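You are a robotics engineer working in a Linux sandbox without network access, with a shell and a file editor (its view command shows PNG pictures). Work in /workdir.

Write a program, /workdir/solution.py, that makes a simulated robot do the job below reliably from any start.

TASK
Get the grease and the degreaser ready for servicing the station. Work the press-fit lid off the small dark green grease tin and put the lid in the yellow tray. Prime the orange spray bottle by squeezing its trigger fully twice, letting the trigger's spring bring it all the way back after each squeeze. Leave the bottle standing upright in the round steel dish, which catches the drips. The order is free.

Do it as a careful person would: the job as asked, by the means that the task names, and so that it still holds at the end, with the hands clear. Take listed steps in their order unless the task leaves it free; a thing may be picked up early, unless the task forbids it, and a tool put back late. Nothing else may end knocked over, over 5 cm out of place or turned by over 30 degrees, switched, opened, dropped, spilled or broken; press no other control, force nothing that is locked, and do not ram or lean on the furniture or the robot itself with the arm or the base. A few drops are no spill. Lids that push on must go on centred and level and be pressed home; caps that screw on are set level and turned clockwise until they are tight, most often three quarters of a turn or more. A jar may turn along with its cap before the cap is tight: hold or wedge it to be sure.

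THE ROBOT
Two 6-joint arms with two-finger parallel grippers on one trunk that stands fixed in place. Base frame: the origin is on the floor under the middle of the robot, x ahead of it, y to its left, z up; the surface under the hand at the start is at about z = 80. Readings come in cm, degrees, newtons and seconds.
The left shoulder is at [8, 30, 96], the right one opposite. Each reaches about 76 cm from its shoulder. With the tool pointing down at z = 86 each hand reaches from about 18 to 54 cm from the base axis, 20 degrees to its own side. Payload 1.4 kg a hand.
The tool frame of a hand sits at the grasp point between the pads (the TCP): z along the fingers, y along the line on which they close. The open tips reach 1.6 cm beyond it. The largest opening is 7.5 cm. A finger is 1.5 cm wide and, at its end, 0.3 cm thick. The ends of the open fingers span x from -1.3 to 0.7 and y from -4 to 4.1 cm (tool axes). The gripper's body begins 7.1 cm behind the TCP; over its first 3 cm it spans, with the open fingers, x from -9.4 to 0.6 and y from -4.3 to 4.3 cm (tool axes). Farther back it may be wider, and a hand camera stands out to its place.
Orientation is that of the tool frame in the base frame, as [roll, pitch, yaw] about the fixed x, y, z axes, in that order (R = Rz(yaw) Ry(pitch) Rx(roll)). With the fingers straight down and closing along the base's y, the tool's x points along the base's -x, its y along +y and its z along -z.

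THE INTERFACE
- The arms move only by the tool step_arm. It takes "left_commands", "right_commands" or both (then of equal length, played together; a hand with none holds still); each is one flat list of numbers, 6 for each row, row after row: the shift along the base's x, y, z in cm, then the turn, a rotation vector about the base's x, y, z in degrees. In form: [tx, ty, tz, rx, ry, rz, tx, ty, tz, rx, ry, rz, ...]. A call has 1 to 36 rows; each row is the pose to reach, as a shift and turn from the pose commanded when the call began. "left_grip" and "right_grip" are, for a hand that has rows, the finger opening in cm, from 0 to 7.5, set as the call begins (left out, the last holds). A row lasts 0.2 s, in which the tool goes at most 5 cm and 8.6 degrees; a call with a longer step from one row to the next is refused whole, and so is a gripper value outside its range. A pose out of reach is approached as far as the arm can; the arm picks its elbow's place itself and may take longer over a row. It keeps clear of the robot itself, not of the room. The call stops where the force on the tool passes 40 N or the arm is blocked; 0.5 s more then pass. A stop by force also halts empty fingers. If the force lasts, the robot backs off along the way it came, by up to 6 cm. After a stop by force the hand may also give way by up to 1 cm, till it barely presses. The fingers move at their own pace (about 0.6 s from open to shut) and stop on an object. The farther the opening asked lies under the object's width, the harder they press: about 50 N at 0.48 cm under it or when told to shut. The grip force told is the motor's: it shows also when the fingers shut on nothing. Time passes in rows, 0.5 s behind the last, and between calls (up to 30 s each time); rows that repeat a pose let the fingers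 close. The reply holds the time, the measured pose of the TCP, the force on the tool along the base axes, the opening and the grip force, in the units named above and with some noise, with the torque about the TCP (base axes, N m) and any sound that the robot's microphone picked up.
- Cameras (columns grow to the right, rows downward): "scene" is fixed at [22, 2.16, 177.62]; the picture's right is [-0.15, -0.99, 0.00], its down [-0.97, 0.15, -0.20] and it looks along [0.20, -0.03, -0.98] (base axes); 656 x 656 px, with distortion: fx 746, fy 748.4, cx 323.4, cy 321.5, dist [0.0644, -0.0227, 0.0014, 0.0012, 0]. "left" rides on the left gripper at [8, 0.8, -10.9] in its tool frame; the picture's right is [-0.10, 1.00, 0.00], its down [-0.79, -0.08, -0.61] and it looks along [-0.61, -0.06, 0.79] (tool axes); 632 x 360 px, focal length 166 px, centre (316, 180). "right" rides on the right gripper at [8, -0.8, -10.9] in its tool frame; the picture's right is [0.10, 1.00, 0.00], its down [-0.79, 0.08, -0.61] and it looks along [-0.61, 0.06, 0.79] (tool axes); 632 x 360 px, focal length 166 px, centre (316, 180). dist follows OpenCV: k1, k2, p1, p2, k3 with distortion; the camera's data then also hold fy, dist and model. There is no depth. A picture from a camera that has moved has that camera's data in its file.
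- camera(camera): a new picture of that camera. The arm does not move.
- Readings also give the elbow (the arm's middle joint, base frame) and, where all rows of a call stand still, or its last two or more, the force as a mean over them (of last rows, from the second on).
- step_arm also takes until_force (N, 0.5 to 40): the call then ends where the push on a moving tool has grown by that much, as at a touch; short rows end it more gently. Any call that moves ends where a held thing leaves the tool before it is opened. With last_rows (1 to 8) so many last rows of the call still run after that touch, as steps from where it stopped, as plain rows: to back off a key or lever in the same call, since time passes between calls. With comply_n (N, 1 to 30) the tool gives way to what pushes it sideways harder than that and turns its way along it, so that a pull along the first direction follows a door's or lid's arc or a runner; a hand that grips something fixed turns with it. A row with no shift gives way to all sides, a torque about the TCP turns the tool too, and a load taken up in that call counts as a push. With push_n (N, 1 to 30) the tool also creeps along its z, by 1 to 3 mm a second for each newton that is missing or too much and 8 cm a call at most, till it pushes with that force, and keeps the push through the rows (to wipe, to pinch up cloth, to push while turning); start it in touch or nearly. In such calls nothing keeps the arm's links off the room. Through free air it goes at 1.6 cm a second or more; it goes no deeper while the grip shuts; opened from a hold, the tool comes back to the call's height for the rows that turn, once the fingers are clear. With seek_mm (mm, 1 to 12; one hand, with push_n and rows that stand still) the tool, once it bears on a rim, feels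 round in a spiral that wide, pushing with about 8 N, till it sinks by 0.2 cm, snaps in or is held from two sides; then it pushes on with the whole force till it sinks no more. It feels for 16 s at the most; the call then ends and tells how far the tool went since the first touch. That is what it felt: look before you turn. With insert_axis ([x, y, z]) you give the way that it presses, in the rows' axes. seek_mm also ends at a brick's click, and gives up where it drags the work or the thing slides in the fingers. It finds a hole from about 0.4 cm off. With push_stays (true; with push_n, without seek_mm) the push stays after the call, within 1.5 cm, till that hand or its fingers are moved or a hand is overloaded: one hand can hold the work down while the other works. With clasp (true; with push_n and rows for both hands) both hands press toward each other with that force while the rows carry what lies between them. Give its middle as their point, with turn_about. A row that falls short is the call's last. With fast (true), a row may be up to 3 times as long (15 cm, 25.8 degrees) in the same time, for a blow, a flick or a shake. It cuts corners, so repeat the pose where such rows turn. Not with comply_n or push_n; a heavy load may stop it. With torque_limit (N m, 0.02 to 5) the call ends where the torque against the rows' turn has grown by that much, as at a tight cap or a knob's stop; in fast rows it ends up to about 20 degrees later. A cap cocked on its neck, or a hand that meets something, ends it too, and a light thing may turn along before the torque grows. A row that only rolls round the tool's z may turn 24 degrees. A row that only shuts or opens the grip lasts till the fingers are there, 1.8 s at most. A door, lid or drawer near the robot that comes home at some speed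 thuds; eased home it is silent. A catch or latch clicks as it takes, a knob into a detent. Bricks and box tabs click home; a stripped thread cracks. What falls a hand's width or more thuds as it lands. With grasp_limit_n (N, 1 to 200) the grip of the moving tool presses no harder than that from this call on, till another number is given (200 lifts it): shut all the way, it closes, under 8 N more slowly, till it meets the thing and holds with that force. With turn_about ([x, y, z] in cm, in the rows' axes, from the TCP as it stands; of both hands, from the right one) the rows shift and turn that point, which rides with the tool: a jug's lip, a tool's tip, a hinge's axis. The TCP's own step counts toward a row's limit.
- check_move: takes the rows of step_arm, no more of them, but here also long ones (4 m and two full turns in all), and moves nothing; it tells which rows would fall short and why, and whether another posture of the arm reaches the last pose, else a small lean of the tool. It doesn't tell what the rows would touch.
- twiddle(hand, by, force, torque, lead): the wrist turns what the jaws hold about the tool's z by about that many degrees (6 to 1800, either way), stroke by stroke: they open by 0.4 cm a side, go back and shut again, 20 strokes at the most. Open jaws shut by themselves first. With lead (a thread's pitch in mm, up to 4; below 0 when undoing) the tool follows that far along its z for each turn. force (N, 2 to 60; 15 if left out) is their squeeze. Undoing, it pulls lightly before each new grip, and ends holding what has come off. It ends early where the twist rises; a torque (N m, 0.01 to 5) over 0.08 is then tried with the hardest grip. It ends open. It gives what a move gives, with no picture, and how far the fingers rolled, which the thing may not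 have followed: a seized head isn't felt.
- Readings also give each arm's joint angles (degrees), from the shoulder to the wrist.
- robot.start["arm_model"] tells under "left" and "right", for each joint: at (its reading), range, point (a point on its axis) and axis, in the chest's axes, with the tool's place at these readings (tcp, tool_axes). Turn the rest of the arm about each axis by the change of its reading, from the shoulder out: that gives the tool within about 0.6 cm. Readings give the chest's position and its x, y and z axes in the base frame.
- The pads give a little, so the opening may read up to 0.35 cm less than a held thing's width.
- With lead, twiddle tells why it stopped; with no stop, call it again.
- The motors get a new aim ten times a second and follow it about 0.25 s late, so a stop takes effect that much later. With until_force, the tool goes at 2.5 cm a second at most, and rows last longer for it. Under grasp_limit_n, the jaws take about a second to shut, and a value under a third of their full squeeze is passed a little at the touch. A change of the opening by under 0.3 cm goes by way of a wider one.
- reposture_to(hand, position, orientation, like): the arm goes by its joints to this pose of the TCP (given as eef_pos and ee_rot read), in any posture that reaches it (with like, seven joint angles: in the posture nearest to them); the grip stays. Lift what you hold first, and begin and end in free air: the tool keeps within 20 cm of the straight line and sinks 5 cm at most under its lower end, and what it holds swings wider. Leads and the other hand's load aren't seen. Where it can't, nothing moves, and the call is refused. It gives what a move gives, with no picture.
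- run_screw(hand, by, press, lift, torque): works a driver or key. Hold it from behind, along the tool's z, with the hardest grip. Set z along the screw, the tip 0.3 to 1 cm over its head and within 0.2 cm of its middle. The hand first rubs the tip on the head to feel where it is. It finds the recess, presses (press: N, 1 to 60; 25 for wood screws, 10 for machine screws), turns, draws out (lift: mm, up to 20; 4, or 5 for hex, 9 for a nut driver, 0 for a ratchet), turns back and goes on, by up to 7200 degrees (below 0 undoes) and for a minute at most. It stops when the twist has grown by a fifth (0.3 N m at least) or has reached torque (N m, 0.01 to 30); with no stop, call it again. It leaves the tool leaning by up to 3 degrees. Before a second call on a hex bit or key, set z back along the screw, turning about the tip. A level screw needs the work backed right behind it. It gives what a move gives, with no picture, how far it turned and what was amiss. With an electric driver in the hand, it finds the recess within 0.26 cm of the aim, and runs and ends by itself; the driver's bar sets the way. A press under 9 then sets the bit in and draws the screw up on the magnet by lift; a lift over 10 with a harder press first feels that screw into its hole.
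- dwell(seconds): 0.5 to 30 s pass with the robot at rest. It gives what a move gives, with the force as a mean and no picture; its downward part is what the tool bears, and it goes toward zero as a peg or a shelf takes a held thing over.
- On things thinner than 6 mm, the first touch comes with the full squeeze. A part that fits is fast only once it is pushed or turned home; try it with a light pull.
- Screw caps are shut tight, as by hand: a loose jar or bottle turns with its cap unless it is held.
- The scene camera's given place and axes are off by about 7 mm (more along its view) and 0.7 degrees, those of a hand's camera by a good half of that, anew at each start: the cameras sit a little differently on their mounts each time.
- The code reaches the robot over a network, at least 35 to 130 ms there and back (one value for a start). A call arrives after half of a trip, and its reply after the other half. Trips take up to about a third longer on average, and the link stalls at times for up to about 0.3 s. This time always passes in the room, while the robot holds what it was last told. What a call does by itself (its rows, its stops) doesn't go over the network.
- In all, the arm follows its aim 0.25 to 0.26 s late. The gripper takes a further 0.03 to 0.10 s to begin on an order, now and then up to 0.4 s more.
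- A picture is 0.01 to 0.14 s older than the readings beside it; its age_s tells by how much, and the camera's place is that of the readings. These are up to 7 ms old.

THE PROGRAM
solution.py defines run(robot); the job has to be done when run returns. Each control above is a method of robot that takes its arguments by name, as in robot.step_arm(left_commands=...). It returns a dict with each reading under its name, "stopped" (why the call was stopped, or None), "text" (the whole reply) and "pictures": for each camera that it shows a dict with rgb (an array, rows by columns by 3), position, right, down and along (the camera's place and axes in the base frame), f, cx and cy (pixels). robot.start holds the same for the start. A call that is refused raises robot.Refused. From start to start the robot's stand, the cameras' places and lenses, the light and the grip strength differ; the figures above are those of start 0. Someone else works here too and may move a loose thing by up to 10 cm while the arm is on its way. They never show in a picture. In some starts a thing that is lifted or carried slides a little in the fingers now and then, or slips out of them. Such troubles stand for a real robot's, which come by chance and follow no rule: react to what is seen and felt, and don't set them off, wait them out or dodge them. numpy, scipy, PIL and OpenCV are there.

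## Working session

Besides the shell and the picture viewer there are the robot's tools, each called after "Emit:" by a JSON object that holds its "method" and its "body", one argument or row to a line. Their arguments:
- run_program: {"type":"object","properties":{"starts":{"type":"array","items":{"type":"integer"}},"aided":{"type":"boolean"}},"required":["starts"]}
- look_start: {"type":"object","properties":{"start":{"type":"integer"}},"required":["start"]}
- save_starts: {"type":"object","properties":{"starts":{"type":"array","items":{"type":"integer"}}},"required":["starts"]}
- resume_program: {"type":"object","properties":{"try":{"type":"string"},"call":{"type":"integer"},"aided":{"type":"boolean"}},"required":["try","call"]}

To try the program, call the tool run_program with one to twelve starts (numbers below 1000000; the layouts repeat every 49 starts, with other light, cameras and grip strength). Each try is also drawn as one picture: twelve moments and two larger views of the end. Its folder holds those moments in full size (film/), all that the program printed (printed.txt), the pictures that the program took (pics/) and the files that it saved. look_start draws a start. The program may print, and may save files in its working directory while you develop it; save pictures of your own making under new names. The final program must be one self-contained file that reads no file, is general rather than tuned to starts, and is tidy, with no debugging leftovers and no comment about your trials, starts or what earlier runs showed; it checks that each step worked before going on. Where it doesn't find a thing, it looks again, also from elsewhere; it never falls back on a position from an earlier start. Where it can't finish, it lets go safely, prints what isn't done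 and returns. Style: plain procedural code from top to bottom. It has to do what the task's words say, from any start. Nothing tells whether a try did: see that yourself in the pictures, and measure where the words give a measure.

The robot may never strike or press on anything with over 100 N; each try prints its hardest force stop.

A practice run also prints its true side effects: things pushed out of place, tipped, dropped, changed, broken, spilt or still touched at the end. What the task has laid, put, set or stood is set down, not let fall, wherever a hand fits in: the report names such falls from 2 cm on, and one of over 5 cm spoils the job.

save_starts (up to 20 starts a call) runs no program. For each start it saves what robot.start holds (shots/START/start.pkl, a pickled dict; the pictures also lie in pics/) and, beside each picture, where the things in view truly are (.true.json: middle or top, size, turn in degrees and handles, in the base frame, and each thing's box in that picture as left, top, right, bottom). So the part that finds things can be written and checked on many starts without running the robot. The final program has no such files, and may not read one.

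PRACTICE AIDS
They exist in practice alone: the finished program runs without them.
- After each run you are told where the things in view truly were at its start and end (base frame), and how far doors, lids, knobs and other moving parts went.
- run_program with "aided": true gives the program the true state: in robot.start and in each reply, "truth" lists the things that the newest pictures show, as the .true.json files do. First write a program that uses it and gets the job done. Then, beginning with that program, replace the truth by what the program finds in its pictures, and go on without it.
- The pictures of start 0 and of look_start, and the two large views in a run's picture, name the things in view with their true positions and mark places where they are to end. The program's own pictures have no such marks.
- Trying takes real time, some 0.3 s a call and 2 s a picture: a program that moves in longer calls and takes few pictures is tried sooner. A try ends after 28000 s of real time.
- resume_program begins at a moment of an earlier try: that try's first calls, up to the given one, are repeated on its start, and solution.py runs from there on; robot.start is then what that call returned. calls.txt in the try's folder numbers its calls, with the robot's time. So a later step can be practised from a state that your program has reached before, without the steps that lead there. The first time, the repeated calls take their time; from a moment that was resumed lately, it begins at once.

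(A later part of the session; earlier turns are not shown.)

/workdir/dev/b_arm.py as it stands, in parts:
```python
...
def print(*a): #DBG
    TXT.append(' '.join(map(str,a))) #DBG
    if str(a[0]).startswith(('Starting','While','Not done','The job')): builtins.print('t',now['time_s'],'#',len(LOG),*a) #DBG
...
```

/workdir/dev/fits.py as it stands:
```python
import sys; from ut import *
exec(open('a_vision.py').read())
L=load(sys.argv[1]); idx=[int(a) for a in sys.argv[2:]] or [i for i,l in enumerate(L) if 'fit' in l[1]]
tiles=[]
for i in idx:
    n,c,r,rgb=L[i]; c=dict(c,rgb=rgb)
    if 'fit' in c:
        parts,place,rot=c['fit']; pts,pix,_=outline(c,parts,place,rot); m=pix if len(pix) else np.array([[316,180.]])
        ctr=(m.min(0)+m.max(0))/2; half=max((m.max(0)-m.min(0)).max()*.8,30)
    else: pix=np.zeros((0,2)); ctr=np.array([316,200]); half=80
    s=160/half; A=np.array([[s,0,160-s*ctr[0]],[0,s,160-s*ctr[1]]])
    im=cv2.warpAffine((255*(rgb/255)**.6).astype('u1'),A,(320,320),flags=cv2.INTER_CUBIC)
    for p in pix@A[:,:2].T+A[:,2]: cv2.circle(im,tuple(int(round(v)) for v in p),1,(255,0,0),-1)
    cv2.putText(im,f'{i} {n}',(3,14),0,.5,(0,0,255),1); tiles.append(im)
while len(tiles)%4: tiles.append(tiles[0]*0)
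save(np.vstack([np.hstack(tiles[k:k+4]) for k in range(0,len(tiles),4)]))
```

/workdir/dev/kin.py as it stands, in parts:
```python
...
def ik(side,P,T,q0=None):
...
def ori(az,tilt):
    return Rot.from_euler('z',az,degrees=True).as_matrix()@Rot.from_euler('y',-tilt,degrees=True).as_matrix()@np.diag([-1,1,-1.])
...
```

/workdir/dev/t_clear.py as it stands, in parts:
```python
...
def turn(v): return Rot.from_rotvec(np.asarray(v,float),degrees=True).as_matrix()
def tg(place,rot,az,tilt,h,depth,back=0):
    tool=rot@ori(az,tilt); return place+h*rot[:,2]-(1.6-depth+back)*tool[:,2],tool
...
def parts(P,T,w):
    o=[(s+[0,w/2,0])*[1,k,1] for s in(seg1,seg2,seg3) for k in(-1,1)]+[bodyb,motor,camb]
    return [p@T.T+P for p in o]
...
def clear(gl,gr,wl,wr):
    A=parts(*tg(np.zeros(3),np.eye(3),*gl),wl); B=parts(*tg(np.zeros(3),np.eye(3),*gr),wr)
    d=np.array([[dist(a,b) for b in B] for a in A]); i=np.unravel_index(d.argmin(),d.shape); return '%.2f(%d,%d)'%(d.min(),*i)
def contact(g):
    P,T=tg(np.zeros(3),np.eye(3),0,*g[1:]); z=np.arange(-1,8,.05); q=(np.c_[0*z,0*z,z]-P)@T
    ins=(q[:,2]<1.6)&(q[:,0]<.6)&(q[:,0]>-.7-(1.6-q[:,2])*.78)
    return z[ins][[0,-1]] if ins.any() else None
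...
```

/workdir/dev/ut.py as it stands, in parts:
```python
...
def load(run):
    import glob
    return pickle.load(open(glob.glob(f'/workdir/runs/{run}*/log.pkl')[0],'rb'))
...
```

View /workdir/runs/018_start5/film.png

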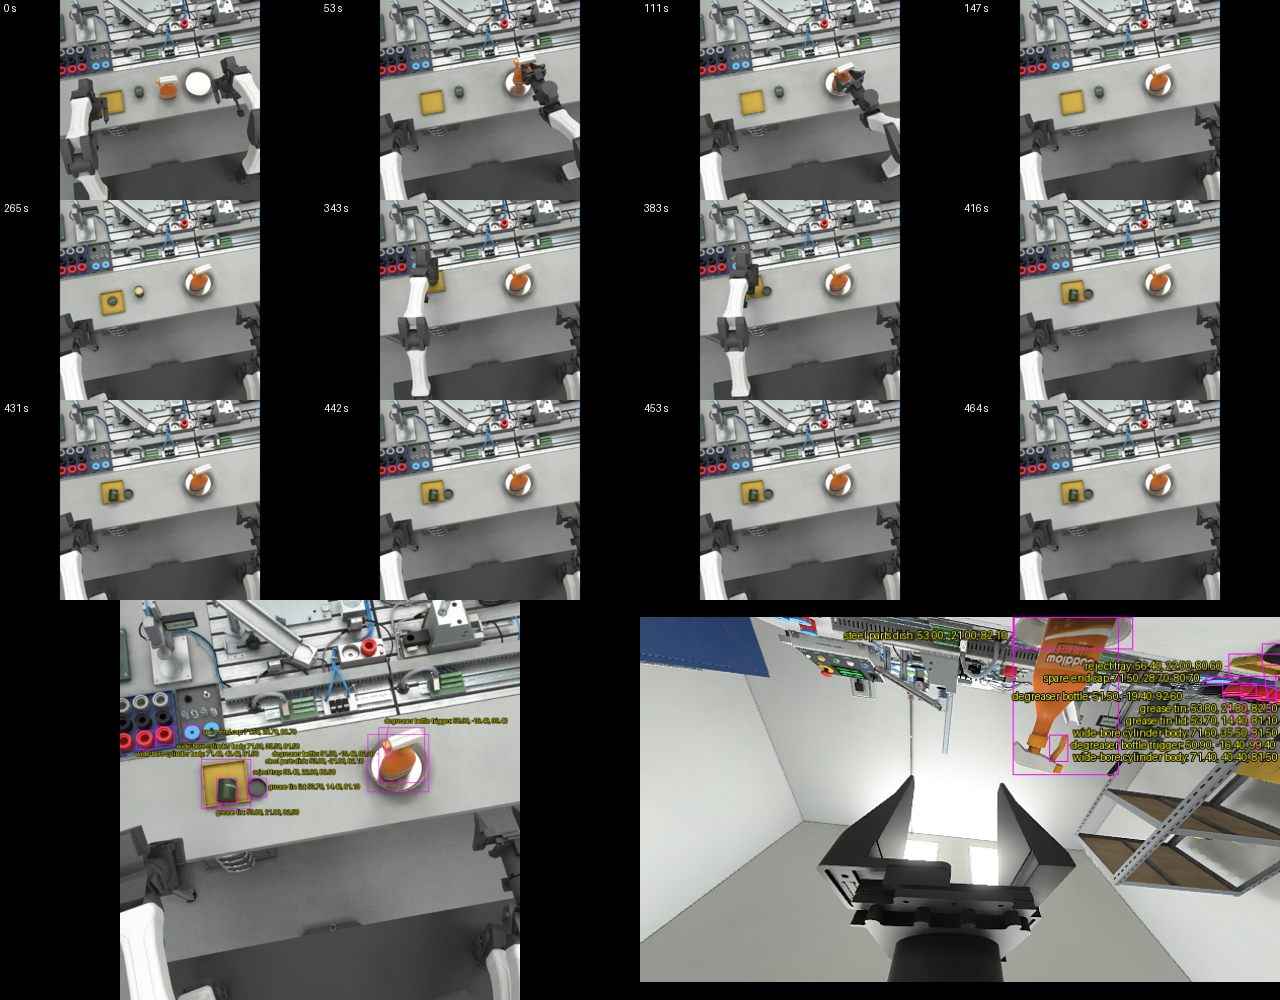

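```bash
cd /workdir/runs; grep -v "r bottle" 018_start9/dbg.txt | cut -c1-170 | awk '/find#.* tray/{f=1} f' | sed -n '4,16p;22,37p'; echo; grep -v "r bottle" 018_start11/dbg.txt | cut -c1-170 | awk '/find#.* tray/{f=1} f' | sed -n '8,18p'; cd ../dev; python3 fits.py 018_start9 39 40 41 42 43 44 58 59 60 74 89 124
```

```text
see#39 t 138.8 l tin [57.91  9.73 78.34] [ 5.56 -1.95] -23 | 0.92 d 1.7 tip [-4.47 -0.6  12.73] w 7.51 [[58.2, 9.0, 82.5], -90.0, 0]
see#40 t 144.5 l tin [58.81  9.59 78.83] [ 6.09 -2.03] -22 | 0.90 d 1.0 tip [-3.07 -0.21  7.07] w 7.51 [[58.2, 9.0, 82.5], -90.0, 0]
note       l t 146.5 p [56.62, 10.41, 87.85] F [0.8, -1.0, 1.0] w 7.51 0.1 q [21, 71, 16, 76, 89, -1]  ["left hand out of reach, approached as far as the arm can: row 2 (
note       l t 147.3 p [57.25, 10.17, 89.02] F [-3.3, 1.8, 1.3] w 7.51 0.1 q [21, 70, 16, 74, 89, -1]  ["left hand out of reach, approached as far as the arm can: row 1 (
note       l t 148.1 p [57.21, 10.2, 89.31] F [-3.7, 1.1, 2.0] w 7.51 0.1 q [21, 69, 16, 74, 89, -1]  ["left hand out of reach, approached as far as the arm can: row 1 (r
note       l t 148.9 p [56.73, 10.4, 87.96] F [-2.5, 0.0, 1.6] w 7.51 0.0 q [21, 71, 16, 75, 89, -1]  ["left hand out of reach, approached as far as the arm can: row 1 (r
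   settle left [-0.73  0.17 -0.58] [-0.06 -0.24  0.07]
see#41 t 148.9 l tin [59.43  9.42 81.39] [ 1.58 -0.25] -22 | 0.86 d 2.6 tip [-2.51 -0.17  4.98] w 7.51 [[58.2, 9.0, 82.5], -90.0, 0]
see#42 t 154.4 l tin [57.83  9.85 78.26] [ 6.61 -2.41] -23 | 0.88 d 3.5 tip [-1.55  0.25 10.81] w 7.51 [[58.2, 9.0, 82.5], -90.0, 0]
   settle left [ 0.41 -0.16  1.51] [0.74 2.06 0.19]
see#43 t 159.0 l tin [60.17  8.78 80.25] [ 4.31 -1.4 ] -23 | 0.89 d 3.3 tip [-3.58  0.1   7.47] w 7.51 [[58.2, 9.0, 82.5], -90.0, 0]
note       l t 160.7 p [56.57, 10.4, 88.01] F [2.0, 0.6, 0.2] w 7.51 0.1 q [21, 71, 16, 75, 89, -1]  ["left hand out of reach, approached as far as the arm can: row 1 (ro
note       l t 161.5 p [57.09, 10.17, 88.98] F [-3.4, 1.7, 1.2] w 7.51 0.1 q [21, 70, 16, 74, 89, -1]  ["left hand out of reach, approached as far as the arm can: row 1 (
           l t 163.1 p [57.29, 10.07, 88.5] F [-3.6, 0.5, 1.5] w 7.51 0.1 q [21, 70, 16, 74, 89, -1]  ["left hand out of reach, approached as far as the arm can: row 1 (r
           r t 163.1 p [32.77, -33.96, 99.49] F [-0.7, 0.3, -2.3] w 7.48 0.1 q [-20, -58, 166, -6, 70, -3]  ["left hand out of reach, approached as far as the arm can: ro
note       l t 169.2 p [55.89, 10.64, 90.38] F [3.6, -0.4, -1.5] w 7.51 0.1 q [21, 68, 16, 78, 89, -1]  ["left hand out of reach, approached as far as the arm can: row 2 
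note       l t 170.7 p [56.51, 10.37, 94.27] F [-0.3, -0.9, 1.3] w 7.51 0.0 q [21, 64, 15, 77, 89, -1]  ["left hand out of reach, approached as far as the arm can: row 1 
note       l t 174.1 p [30.87, 33.97, 97.16] F [-3.5, 0.5, -3.8] w 7.51 0.0 q [-10, -17, 121, 52, 86, -9] stopped in row 11 (left hand): the arm was blocked; the commande
While letting go: the left arm was stopped: stopped in row 11 (left hand): the arm was blocked; the commanded pose is now the measured one
find#46 open tin 0.26 [ 62.35 -25.62  80.  ] 0 0.23 [59.49 27.32 80.  ] 0 [[58.2, 9.0, 82.5], -90.0, 0]
find#47 tray 0.99 [55.98 23.45 80.  ] -2 [[56.0, 23.0, 80.6], -90.0, 0]
find#48 dish 0.60 [ 57.   -21.25  80.  ] 0.0 [[58.0, -21.0, 82.1], -90.0, 0]
find#49 tin 0.93 [57.82  9.21 80.  ] 0 [[58.2, 9.0, 82.5], -90.0, 0]
see#50 t 178.3 l tin [57.92  9.64 78.3 ] [ 5.62 -2.  ] -21 | 0.92 d 1.8 tip [-4.46 -0.43 11.96] w 7.51 [[58.2, 9.0, 82.5], -90.0, 0]
see#51 t 183.2 l tin [59.11  9.53 79.03] [ 5.91 -1.95] -21 | 0.90 d 1.4 tip [-3.09 -0.3   6.88] w 7.51 [[58.2, 9.0, 82.5], -90.0, 0]
note       l t 184.8 p [57.29, 10.07, 89.42] F [-4.0, 1.2, 1.8] w 7.51 0.1 q [21, 69, 16, 74, 90, 0]  ["left hand out of reach, approached as far as the arm can: row 2 (r
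note       l t 185.6 p [56.79, 10.28, 88.28] F [-1.0, -0.3, 0.4] w 7.51 0.1 q [21, 70, 16, 75, 90, 0]  ["left hand out of reach, approached as far as the arm can: row 1 (
note       l t 186.4 p [56.2, 10.59, 86.51] F [2.7, -1.1, -3.4] w 7.51 0.0 q [21, 72, 16, 76, 90, 0]  ["left hand out of reach, approached as far as the arm can: row 1 (r
note       l t 187.1 p [57.16, 10.22, 89.16] F [-3.0, 0.8, 0.2] w 7.51 0.1 q [21, 69, 17, 74, 90, 0]  ["left hand out of reach, approached as far as the arm can: row 1 (r

see#44 t 151.2 l tin [53.64  8.46 80.06] [-0.27 -0.66] -22 | 0.83 d 0.1 tip [-0.06 -0.07  3.98] w 7.48 [[53.2, 9.0, 82.5], -90.0, 0]
grip       l t 154.5 p [52.92, 8.65, 85.49] F [4.0, -0.7, -0.7] w 4.59 32.5 q [25, 45, 71, 39, 92, 2]  
see#45 t 154.5 l tin [53.6   8.42 80.08] [-0.11 -0.85] -22 | 0.87 d 0.1 tip [-0.05  0.03  3.96] w 4.59 [[53.2, 8.9, 82.5], -90.0, 0]
see#46 t 159.4 l tin [52.63  8.37 86.76] [ 8.65 29.87] -37 | 0.81 d 0.1 tip [-0.1   0.02  3.99] w 4.59 [[52.7, 10.2, 88.9], -106.0, 35]
see#47 t 164.2 r tin [52.67 10.99 88.49] [ 8.44 29.71] -37 | 0.80 d 3.1 tip [ 1.22 -7.99 -1.59] w 7.46 [[52.7, 10.2, 88.9], -106.0, 35]
see#48 t 167.6 r tin [52.35 10.52 88.31] [ 8.56 29.72] -37 | 0.59 d 0.6 tip [-0.01 -3.33  1.31] w 7.46 [[52.7, 10.3, 88.9], -106.0, 35]
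Starting a step anew: the right camera did not find the tin where it was expected
           l t 167.6 p [52.89, 11.7, 91.17] F [-5.4, -0.6, -0.9] w 4.59 32.6 q [9, 42, 72, 41, 47, -13]  
           r t 167.6 p [49.54, 8.04, 91.69] F [-2.4, -3.3, 0.2] w 7.46 0.1 q [40, 32, 104, -22, 83, -17]  
see#50 t 181.4 l tin [53.43  8.38 82.72] [ 0.29 -0.13] -21 | 0.82 d 0.0 tip [-0.08  0.03  4.  ] w 4.59 [[53.1, 9.0, 85.3], -89.0, 1]
tin down   l t 185.3 p [53.07, 8.59, 85.4] F [1.5, 0.4, 3.1] w 4.59 32.3 q [25, 45, 72, 37, 92, 2]  
```

View /workdir/z.png

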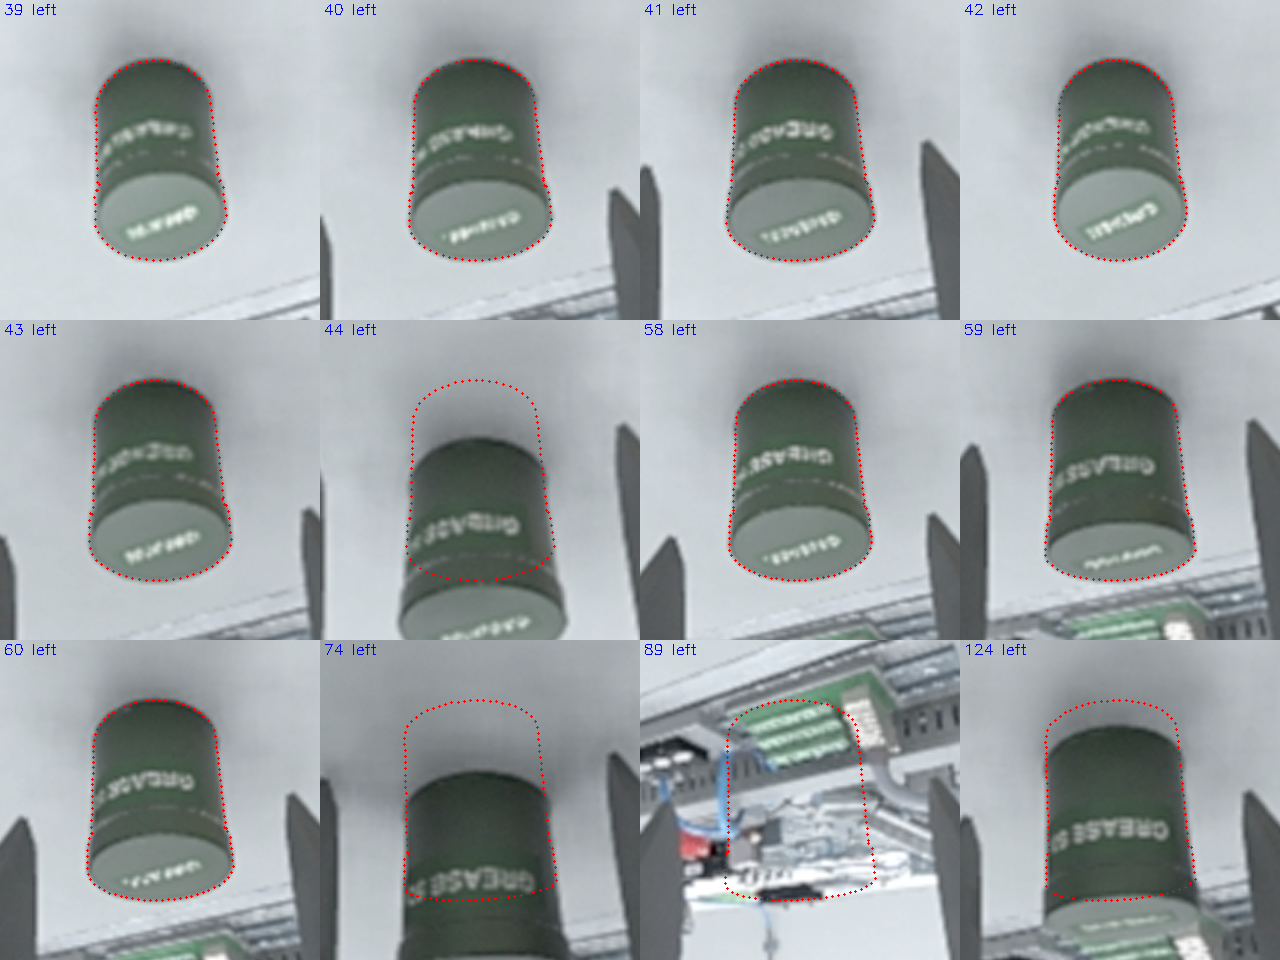

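```bash
cd /workdir/dev; cat kin.py | head -50; python3 - <<'E'
from ut import *
st=pickle.load(open('../shots/0/start.pkl','rb')); m=st['arm_model']['left']
print({k:(v if k!='joints' else None) for k,v in m.items()} if type(m) is dict else m)
for k in range(0,12): print(pickle.load(open(f'../shots/{k}/start.pkl','rb'))['chest position'],end=' ')
E
```

```text
import numpy as np, pickle
from scipy.spatial.transform import Rotation as Rot
from scipy.optimize import least_squares
S=pickle.load(open('/workdir/shots/0/start.pkl','rb'))
M=S['arm_model']; CH=np.array([0,0,96.])
IDX=[0,1,3,4,5,6]
def fk(side,q,links=False):
    m=M[side]; R=np.eye(3); t=np.zeros(3); pts=[]
    for k,i in enumerate(IDX):
        a=np.array(m['axis'][i]); p=np.array(m['point'][i])
        pts.append(R@p+t+CH)
        r=Rot.from_rotvec(a/np.linalg.norm(a)*np.radians(q[k]-m['at'][i])).as_matrix()
        t=t+R@(p-r@p); R=R@r
    P=R@np.array(m['tcp'])+t+CH; T=R@np.array(m['tool_axes']).T
    return (P,T,pts) if links else (P,T)
def ik(side,P,T,q0=None):
    m=M[side]; lo=np.array([m['range'][i][0] for i in IDX]); hi=np.array([m['range'][i][1] for i in IDX])
    def res(q):
        p,t=fk(side,q); return np.r_[p-P,Rot.from_matrix(t@T.T).as_rotvec()*20]
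    best=None
    for s in ([q0] if q0 is not None else [[0,26,92,30,90,0],[0,26,92,30,90,90],[0,26,92,30,90,-90]]):
        r=least_squares(res,np.clip(s,lo+1,hi-1),bounds=(lo,hi),max_nfev=40)
        if best is None or r.cost<best.cost: best=r
        if best.cost<1e-4: break
    return best.x,np.sqrt(2*best.cost)
def ori(az,tilt):
    return Rot.from_euler('z',az,degrees=True).as_matrix()@Rot.from_euler('y',-tilt,degrees=True).as_matrix()@np.diag([-1,1,-1.])
if __name__=='__main__':
    np.set_printoptions(precision=1,suppress=True)
    for side in M:
        m=M[side]; T=np.array(m['tool_axes']).T
        for i in IDX: print(side,i,T.T@(np.array(m['point'][i])-m['tcp']))
    for P in [(45.2,-4,97.5),(55.2,-4,97.5),(50,1,97.5),(45,-9,97.5),(48,-26,98.5),(58,-21,98.5),(38,-26,98.5),(35,-9,97.5)]:
        for tilt in (90,75,60):
            print(P,tilt,*ik('right',np.array(P),ori(0,tilt)))
{'at': [0.22, 26.49, 0.0, 92.29, 62.05, 89.83, -0.28], 'range': [[-148.0, 173.0], [-88.0, 118.0], [0.0, 0.0], [2.0, 175.0], [-88.0, 88.0], [2.0, 178.0], [-118.0, 118.0]], 'point': [[6.0, 30.0, -4.09], [8.0, 29.99, 0.0], [8.0, 29.99, 0.0], [19.77, 29.94, 23.63], [44.14, 29.85, 17.09], [47.98, 29.84, 9.64], [43.98, 29.84, 6.17]], 'axis': [[0.0, 0.0, -1.0], [0.0039, 1.0, 0.0], [0.0, 0.0, 0.0], [0.0039, 1.0, 0.0], [0.0039, 1.0, 0.0], [0.9999, -0.0039, -0.0143], [0.0144, 0.003, 0.9999]], 'slides': [False, False, False, False, False, False, False], 'tcp': [39.39, 29.84, -6.87], 'tool_axes': [[-0.9999, 0.0087, 0.0143], [0.0087, 1.0, -0.0031], [-0.0144, -0.003, -0.9999]]}
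[0.01, 0.01, 96.0] [-0.0, -0.01, 95.99] [0.0, 0.03, 96.0] [0.02, -0.01, 96.01] [-0.01, -0.0, 96.0] [0.01, -0.01, 96.01] [0.01, -0.0, 96.01] [0.02, 0.01, 96.0] [0.01, 0.01, 95.98] [0.0, 0.0, 96.01] [-0.01, 0.0, 96.01] [-0.0, -0.01, 96.01] 
```

```bash
cd /workdir/dev; python3 - <<'E'
from kin import *
print('J3 (and J4) for tip at (d, z); rows d, cols tilt')
for z,back in ((84,0),(84,7.5),(81,0),(91,0)):
  print('z',z,'back',back)
  for d in (40,46,50,54,57,60,63,66):
    row=[]
    for t in (15,20,25,30,35,40,45,50,55):
        T=ori(0,t); P=np.array([6+d,30,z])-(1.6+back)*T[:,2]
        q,e=ik('left',P,T,[0,40,80,30,90,0]); row.append('%3.0f'%q[2] if e<.05 else '  -')
    print('  d',d,*row)
E
```

```text
J3 (and J4) for tip at (d, z); rows d, cols tilt
z 84 back 0
  d 40  98 105 112 118 125 131 136 142 147
  d 46  77  86  94 102 109 115 122 127 133
  d 50  59  70  80  89  97 104 111 117 122
  d 54  21  48  63  74  83  91  99 105 111
  d 57   -   -  43  59  71  80  88  96 102
  d 60   -   -   -  37  55  67  77  85  92
  d 63   -   -   -   -  28  50  63  73  81
  d 66   -   -   -   -   -   -  44  58  68
z 84 back 7.5
  d 40  93 102 110 118 126 134 141 148 155
  d 46  73  84  94 104 113 121 129 136 143
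  d 50  54  69  81  92 102 111 119 127 134
  d 54   -  48  65  79  90 100 109 117 124
  d 57   -   -  49  66  79  91 100 109 117
  d 60   -   -   -  50  67  80  91 100 108
  d 63   -   -   -   -  51  68  80  90  99
  d 66   -   -   -   -   -  52  68  80  89
z 81 back 0
  d 40 101 108 115 121 128 133 139 144 149
  d 46  81  89  97 105 111 118 124 129 134
  d 50  63  74  83  92  99 106 113 118 124
  d 54  34  54  66  77  86  94 101 107 112
  d 57   -  23  49  63  74  83  91  97 103
  d 60   -   -   -  44  59  70  79  87  93
  d 63   -   -   -   -  36  54  66  75  82
  d 66   -   -   -   -   -  23  48  60  69
z 91 back 0
  d 40  88  95 102 109 115 122 128 134 139
  d 46  65  75  84  92 100 107 114 120 126
  d 50  41  57  69  79  88  96 103 110 116
  d 54   -  14  47  62  73  82  91  98 105
  d 57   -   -   -  43  59  71  80  89  96
  d 60   -   -   -   -  38  56  68  78  86
  d 63   -   -   -   -   -  32  52  65  74
  d 66   -   -   -   -   -   -  17  47  60
```

```bash
cd /workdir/dev; cat t_clear.py | head -30; grep -h "^see#\(44\|74\|89\|124\) " ../runs/018_start9/dbg.txt | cut -c1-110; grep -h "^see#.* [lr] \(open \)\?tin" ../runs/018_start{2,4,5,7,8,10,11}/dbg.txt | awk -F'|' '{split($1,a," "); split($2,b," "); k=a[4] a[5]; s[k]=s[k] " " b[1]} END{for(k in s) print k, s[k]}' | while read k v; do echo $k $(echo $v | tr ' ' '\n' | sort -n | head -12); done; python3 fits.py 018_start11 47 48 46 50
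```

```text
from kin import *
from scipy.optimize import nnls
np.set_printoptions(precision=2,suppress=True,linewidth=220)
def turn(v): return Rot.from_rotvec(np.asarray(v,float),degrees=True).as_matrix()
def tg(place,rot,az,tilt,h,depth,back=0):
    tool=rot@ori(az,tilt); return place+h*rot[:,2]-(1.6-depth+back)*tool[:,2],tool
seg1=np.array([(.6,0,1.6),(-.7,0,1.6),(.6,.3,1.6),(-.7,.3,1.6),(.6,0,-1.05),(.6,.75,-1.05),(-2.7,0,-1.05),(-2.7,.5,-1.05)])
seg2=np.array([(.6,0,-1.05),(.6,.75,-1.05),(-2.7,0,-1.05),(-2.7,.5,-1.05),(.6,0,-5),(.6,2.4,-5),(-6.2,0,-5),(-6.2,1.5,-5)])
seg3=np.array([(.6,0,-5),(.6,2.4,-5),(-6.2,0,-5),(-6.2,1.5,-5),(.6,0,-7.1),(.6,2.4,-7.1),(-9.4,0,-6.5),(-9.4,1.5,-6.5)])
bodyb=np.array([(x,y,z) for x in(-9.4,.6) for y in(-4.3,4.3) for z in(-7.1,-10.1)])
motor=np.array([(x,y,z) for x in(-8,0) for y in(-4,4) for z in(-10,-20)])
camb=np.array([(x,y,z) for x in(7.8,10.5) for y in(-2,2) for z in(-9.5,-12.7)])
def parts(P,T,w):
    o=[(s+[0,w/2,0])*[1,k,1] for s in(seg1,seg2,seg3) for k in(-1,1)]+[bodyb,motor,camb]
    return [p@T.T+P for p in o]
def dist(A,B):
    D=(A[:,None]-B).reshape(-1,3)
    x,_=nnls(np.vstack([D.T,1000*np.ones(len(D))]),np.r_[0,0,0,1000]); return np.linalg.norm(D.T@x)
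def clear(gl,gr,wl,wr):
    A=parts(*tg(np.zeros(3),np.eye(3),*gl),wl); B=parts(*tg(np.zeros(3),np.eye(3),*gr),wr)
    d=np.array([[dist(a,b) for b in B] for a in A]); i=np.unravel_index(d.argmin(),d.shape); return '%.2f(%d,%d)'%(d.min(),*i)
def contact(g):
    P,T=tg(np.zeros(3),np.eye(3),0,*g[1:]); z=np.arange(-1,8,.05); q=(np.c_[0*z,0*z,z]-P)@T
    ins=(q[:,2]<1.6)&(q[:,0]<.6)&(q[:,0]>-.7-(1.6-q[:,2])*.78)
    return z[ins][[0,-1]] if ins.any() else None
if __name__=='__main__':
  for tl in (20,27,35,45):
    for tr in (85,92,100):
        for az in (90,):
            gl=(0,tl,4.0,0); gr=(az,tr,1.4,.7)
see#44 t 163.1 l tin [61.92  8.1  81.85] [ 2.77 -1.02] -23 | 0.45 d 2.5 tip [-4.74  0.02  4.91] w 7.51 [[58.2,
see#74 t 280.0 l tin [64.06  7.15 81.2 ] [ 7.16 -2.77] -24 | 0.41 d 2.4 tip [-2.85  0.02  2.97] w 7.45 [[61.5,
see#89 t 335.1 l tin [63.34  7.01 79.86] [ 6.13 -1.95] -23 | 0.54 d 1.7 tip [-1.65  0.29  3.29] w 7.46 [[61.5,
see#124 t 430.0 l tin [63.67  7.36 78.4 ] [ 9.49 -3.51] -25 | 0.50 d 2.9 tip [-2.4  -0.12  3.95] w 7.46 [[61.5
lopen 0.87 0.87 0.87 0.88 0.88 0.88 0.89 0.89 0.89 0.89 0.90 0.90
ropen 0.79 0.81 0.81 0.84 0.86 0.86 0.88
ltin 0.75 0.75 0.76 0.77 0.77 0.78 0.80 0.80 0.80 0.80 0.81 0.81
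rtin 0.59 0.67 0.71 0.71 0.72 0.72 0.72 0.73 0.74 0.75 0.75 0.75
```

View /workdir/z.png

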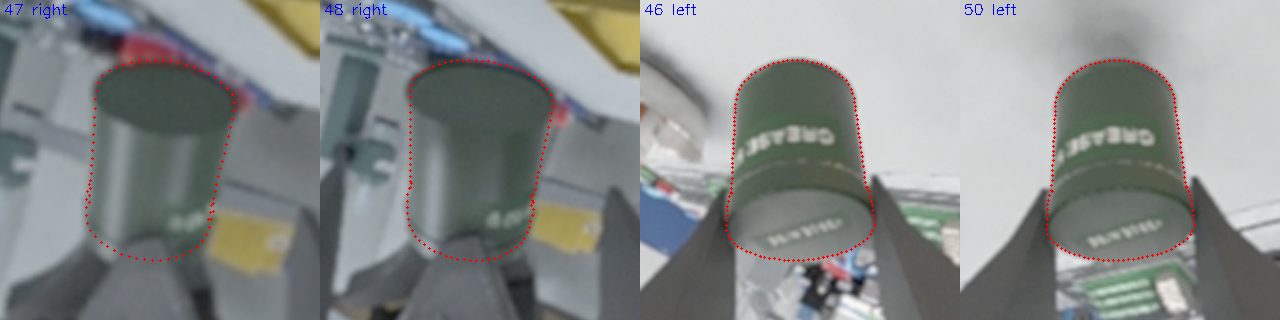

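```bash
cd /workdir/dev; python3 - <<'E'
from t_clear import *
def meet(place):
    b=np.degrees(np.arctan2(place[1]+30,place[0]-6)); return lambda lean: turn([0,0,b+8])@turn([0,30,0])@turn([0,0,-90])@turn([0,-lean,0])
for tl in (25,31,37,45,52):
    gl=(0,tl,3.95,0); gr=(90,97,1.4,.7)
    print(tl,'open R',clear(gl,gr,4.6,7.5),'shut',clear(gl,gr,4.6,4.35),'L open',clear(gl,gr,6.8,4.35),'contact',contact(gl))
    for pl in ((48,9),(54,10),(52,14),(51,4),(42,3)):
        pl=np.array([*pl,86.8]); rot=meet(pl)(14); P,T=tg(pl,rot,*gl); q,e=ik('left',P,T,[10,40,80,30,50,0]); q2,e2=ik('left',P+8*rot[:,2],T,q)
        print('     ',pl[:2],np.round(q),'%.1f'%e,np.round(q2),'%.1f'%e2,'low %.1f'%min(p[:,2].min() for p in parts(P,T,4.6)[2:]))
E
```

```text
25 open R 2.51(2,3) shut 1.20(0,3) L open 0.86(0,3) contact [3.95 7.95]
      [48.  9.] [10. 29. 93. 30. 50. -8.] 0.0 [  4.  28.  78.  51.  47. -15.] 0.0 low 90.1
      [54. 10.] [  7.  45.  66.  46.  47. -15.] 0.0 [  2.  51.  39.  71.  45. -21.] 0.0 low 90.1
      [52. 14.] [  3.  37.  79.  41.  47. -15.] 0.0 [ -2.  40.  59.  63.  45. -22.] 0.0 low 90.1
      [51.  4.] [15. 41. 73. 38. 49. -9.] 0.0 [ 10.  43.  54.  60.  47. -15.] 0.0 low 90.1
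      [42.  3.] [ 20.  19. 108.  18.  55.   3.] 0.0 [14. 15. 97. 37. 51. -4.] 0.0 low 90.1
31 open R 2.19(2,3) shut 1.04(0,3) L open 0.64(0,3) contact [3.95 7.95]
      [48.  9.] [  9.  25. 102.  17.  49.  -3.] 0.0 [  3.  23.  89.  38.  45. -10.] 0.0 low 89.5
      [54. 10.] [  7.  39.  78.  31.  46. -10.] 0.0 [  2.  41.  59.  53.  43. -16.] 0.0 low 89.5
      [52. 14.] [  2.  32.  90.  27.  45. -11.] 0.0 [ -3.  33.  73.  49.  43. -18.] 0.0 low 89.5
      [51.  4.] [14. 36. 85. 24. 48. -4.] 0.0 [  9.  36.  69.  44.  46. -10.] 0.0 low 89.5
      [42.  3.] [ 20.  16. 116.   6.  55.   7.] 0.0 [ 13.  10. 106.  26.  51.   0.] 0.0 low 89.5
37 open R 1.85(2,3) shut 0.87(0,3) L open 0.41(0,3) contact [3.95 7.95]
      [48.  9.] [  9.  21. 111.   4.  48.   1.] 0.0 [ 2. 18. 99. 25. 44. -5.] 0.0 low 88.1
      [54. 10.] [ 6. 35. 89. 17. 45. -5.] 0.0 [  1.  35.  74.  37.  41. -11.] 0.0 low 88.1
      [52. 14.] [  1.  28. 100.  13.  44.  -6.] 0.0 [ -4.  27.  85.  35.  41. -12.] 0.0 low 88.1
      [51.  4.] [14. 32. 95. 10. 48.  1.] 0.0 [ 8. 30. 82. 30. 44. -5.] 0.0 low 88.1
      [42.  3.] [ 20.  13. 124.  -6.  56.  11.] 0.0 [ 13.   6. 114.  14.  51.   5.] 0.0 low 88.1
45 open R 1.39(2,3) shut 0.62(0,3) L open 0.11(0,3) contact [3.95 7.95]
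      [48.  9.] [  8.  19. 122. -14.  49.   8.] 0.0 [  2.  13. 111.   6.  44.   2.] 0.0 low 86.3
      [54. 10.] [  5.  31. 102.  -3.  44.   3.] 0.0 [-0. 28. 89. 17. 40. -3.] 0.0 low 86.3
      [52. 14.] [  1.  25. 111.  -6.  43.   2.] 0.0 [-5. 21. 99. 15. 39. -4.] 0.0 low 86.3
      [51.  4.] [ 14.  29. 107.  -9.  48.   8.] 0.0 [ 8. 24. 96. 10. 44.  3.] 0.0 low 86.3
      [42.  3.] [ 20.  11. 134. -23.  58.  16.] 0.0 [ 13.   2. 125.  -3.  52.  11.] 0.0 low 86.3
52 open R 0.98(2,3) shut 0.40(0,3) L open 0.00(0,3) contact [3.95 6.2 ]
      [48.  9.] [  8.  18. 130. -31.  50.  14.] 0.0 [  1.  10. 121. -10.  44.   9.] 0.0 low 84.7
      [54. 10.] [  5.  30. 111. -21.  45.  10.] 0.0 [ -1.  24. 101.  -2.  40.   5.] 0.0 low 84.7
      [52. 14.] [  0.  24. 120. -23.  44.   9.] 0.0 [ -6.  18. 109.  -3.  39.   4.] 0.0 low 84.7
      [51.  4.] [ 14.  28. 115. -25.  49.  14.] 0.0 [  7.  21. 107.  -7.  44.  10.] 0.0 low 84.7
      [42.  3.] [ 21.  11. 141. -39.  61.  20.] 0.0 [ 13.  -0. 134. -17.  54.  16.] 0.0 low 84.7
```

```bash
cd /workdir/dev; cat > t_tr.py <<'E'
from ut import *; import sys
def tr(r,n):
    for x in r.get('truth') or []:
        if x['name']==n: return x
for run in sys.argv[1:]:
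    L=load(run); d=next(tr(l[2],'steel parts dish') for l in L if tr(l[2],'steel parts dish'))['centre']; last=None; out=[]
    for i,(n,c,r,_) in enumerate(L):
        b=tr(r,'degreaser bottle')
        if not b: continue
        y=np.radians(b['yaw']+180); v=np.array([b['centre'][0]-.92*np.cos(y)-d[0],b['centre'][1]-.92*np.sin(y)-d[1],b['centre'][2]-91.2,b['yaw']+90,b.get('tilt',0)])
        if last is None or np.abs((v-last)*[1,1,1,.1,.15]).max()>.35: out.append('#%d w%.1f(%.1f %.1f %.1f y%d t%d)'%(i,r['right_gripper_width'],*v)); last=v
    print(run[4:],*out[1:])
E
python3 t_tr.py 018_start{2,4,5,7,8,9,10,11}
```

```text
start2 #9 w3.2(-2.5 16.1 6.3 y1 t1) #10 w3.2(-3.1 15.8 6.2 y1 t0) #11 w3.2(-0.3 0.3 5.9 y4 t8) #13 w3.3(0.0 -0.5 6.4 y2 t3) #15 w3.3(-0.1 -0.1 6.3 y0 t2) #16 w3.3(-0.4 -0.0 2.2 y1 t2) #17 w4.7(-0.9 0.1 1.5 y9 t1) #28 w4.8(-0.9 0.5 1.5 y7 t0) #29 w7.5(-0.9 -0.1 1.4 y7 t0)
start4 #10 w4.7(-2.3 15.9 0.1 y1 t3) #11 w4.7(-1.8 16.0 0.2 y1 t5) #13 w3.2(-1.8 16.1 6.1 y2 t5) #14 w3.2(0.5 -1.0 6.8 y3 t5) #16 w3.2(-0.7 -0.5 6.9 y2 t4) #17 w3.2(-0.8 -0.2 2.8 y2 t4) #18 w4.7(-1.2 -0.6 1.5 y17 t3) #19 w4.7(-1.7 -1.0 1.4 y17 t0) #29 w4.8(-1.9 -0.5 1.4 y14 t0) #32 w7.5(-2.1 -0.4 1.4 y18 t0)
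start5 #9 w4.7(-2.4 15.9 0.1 y2 t2) #11 w3.2(-2.2 15.9 6.1 y3 t2) #12 w3.2(0.2 -0.5 6.4 y5 t3) #14 w3.2(-0.4 -0.3 6.0 y3 t3) #15 w3.2(-0.4 0.1 2.4 y3 t1) #16 w4.6(-0.5 -0.3 1.5 y10 t1) #19 w4.6(-0.6 -0.5 1.5 y14 t1) #31 w7.5(-1.0 0.0 1.4 y14 t0) #33 w4.8(-1.1 0.6 1.5 y9 t1) #34 w7.5(-1.3 0.7 1.4 y13 t0)
start7 #8 w4.7(-2.5 15.8 0.1 y4 t1) #10 w3.3(-2.5 15.7 6.2 y9 t1) #11 w3.2(1.2 -0.3 6.7 y10 t1) #13 w3.2(-0.2 -0.4 6.3 y-1 t1) #14 w3.2(-0.4 -0.2 2.3 y4 t0) #15 w4.6(-0.8 -0.2 1.4 y5 t0) #26 w4.8(-0.9 0.3 1.4 y2 t0) #28 w4.7(-0.9 0.7 1.4 y0 t0) #29 w7.5(-1.0 0.6 1.4 y4 t0)
start8 #8 w4.7(-2.1 15.9 0.1 y1 t4) #10 w3.2(-2.3 15.9 6.2 y3 t3) #11 w3.3(0.8 -0.8 6.5 y4 t3) #13 w3.3(-0.2 -0.3 6.6 y2 t3) #14 w3.3(-0.3 -0.1 2.6 y3 t3) #15 w4.8(-0.7 -0.3 1.5 y16 t2) #27 w7.5(-1.2 0.0 1.4 y15 t0) #29 w4.9(-1.2 0.4 1.5 y12 t1)
start9 #8 w4.7(-2.2 15.9 0.1 y3 t3) #10 w3.2(-2.1 15.9 6.8 y3 t3) #11 w3.2(-0.3 0.2 6.3 y2 t6) #13 w3.2(0.6 -0.5 6.9 y4 t3) #15 w3.2(0.6 -1.1 6.9 y3 t3) #16 w3.2(0.4 -1.6 2.6 y3 t3) #17 w4.7(0.1 -1.6 1.5 y17 t4) #18 w4.7(-0.5 -2.1 1.4 y17 t0) #29 w4.8(-0.5 -1.7 1.5 y14 t1) #30 w7.5(-0.7 -1.4 1.4 y20 t0) #32 w4.8(-0.8 -1.0 1.6 y14 t3) #33 w7.5(-1.0 -0.4 1.4 y16 t0)
start10 #9 w3.2(-2.5 16.1 6.4 y2 t1) #10 w3.2(0.5 0.2 6.8 y0 t3) #12 w3.2(-0.8 0.6 7.4 y1 t2) #13 w3.2(-1.1 0.4 2.4 y-2 t1) #14 w4.7(-1.2 0.2 1.4 y-1 t0) #26 w4.7(-1.1 0.6 1.4 y-2 t0)
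start11 #7 w4.7(-2.3 15.9 0.1 y1 t3) #8 w4.7(-1.8 15.9 0.2 y2 t5) #10 w3.2(-1.8 16.1 6.3 y3 t4) #11 w3.2(0.8 0.6 6.8 y2 t8) #13 w3.2(5.0 -0.5 6.5 y-3 t6) #15 w3.2(7.8 -1.1 6.5 y-1 t5) #17 w3.2(-0.2 -0.2 6.6 y3 t6) #19 w3.2(1.1 -0.7 6.8 y1 t5) #20 w3.2(1.8 -1.1 2.6 y0 t6) #21 w4.6(1.5 -1.2 1.6 y3 t8) #22 w4.6(0.0 -1.5 1.4 y13 t0) #31 w7.5(0.4 -1.6 1.5 y18 t1) #33 w7.5(0.2 -1.5 1.4 y31 t0) #35 w7.5(0.1 -0.8 1.4 y30 t0)
```

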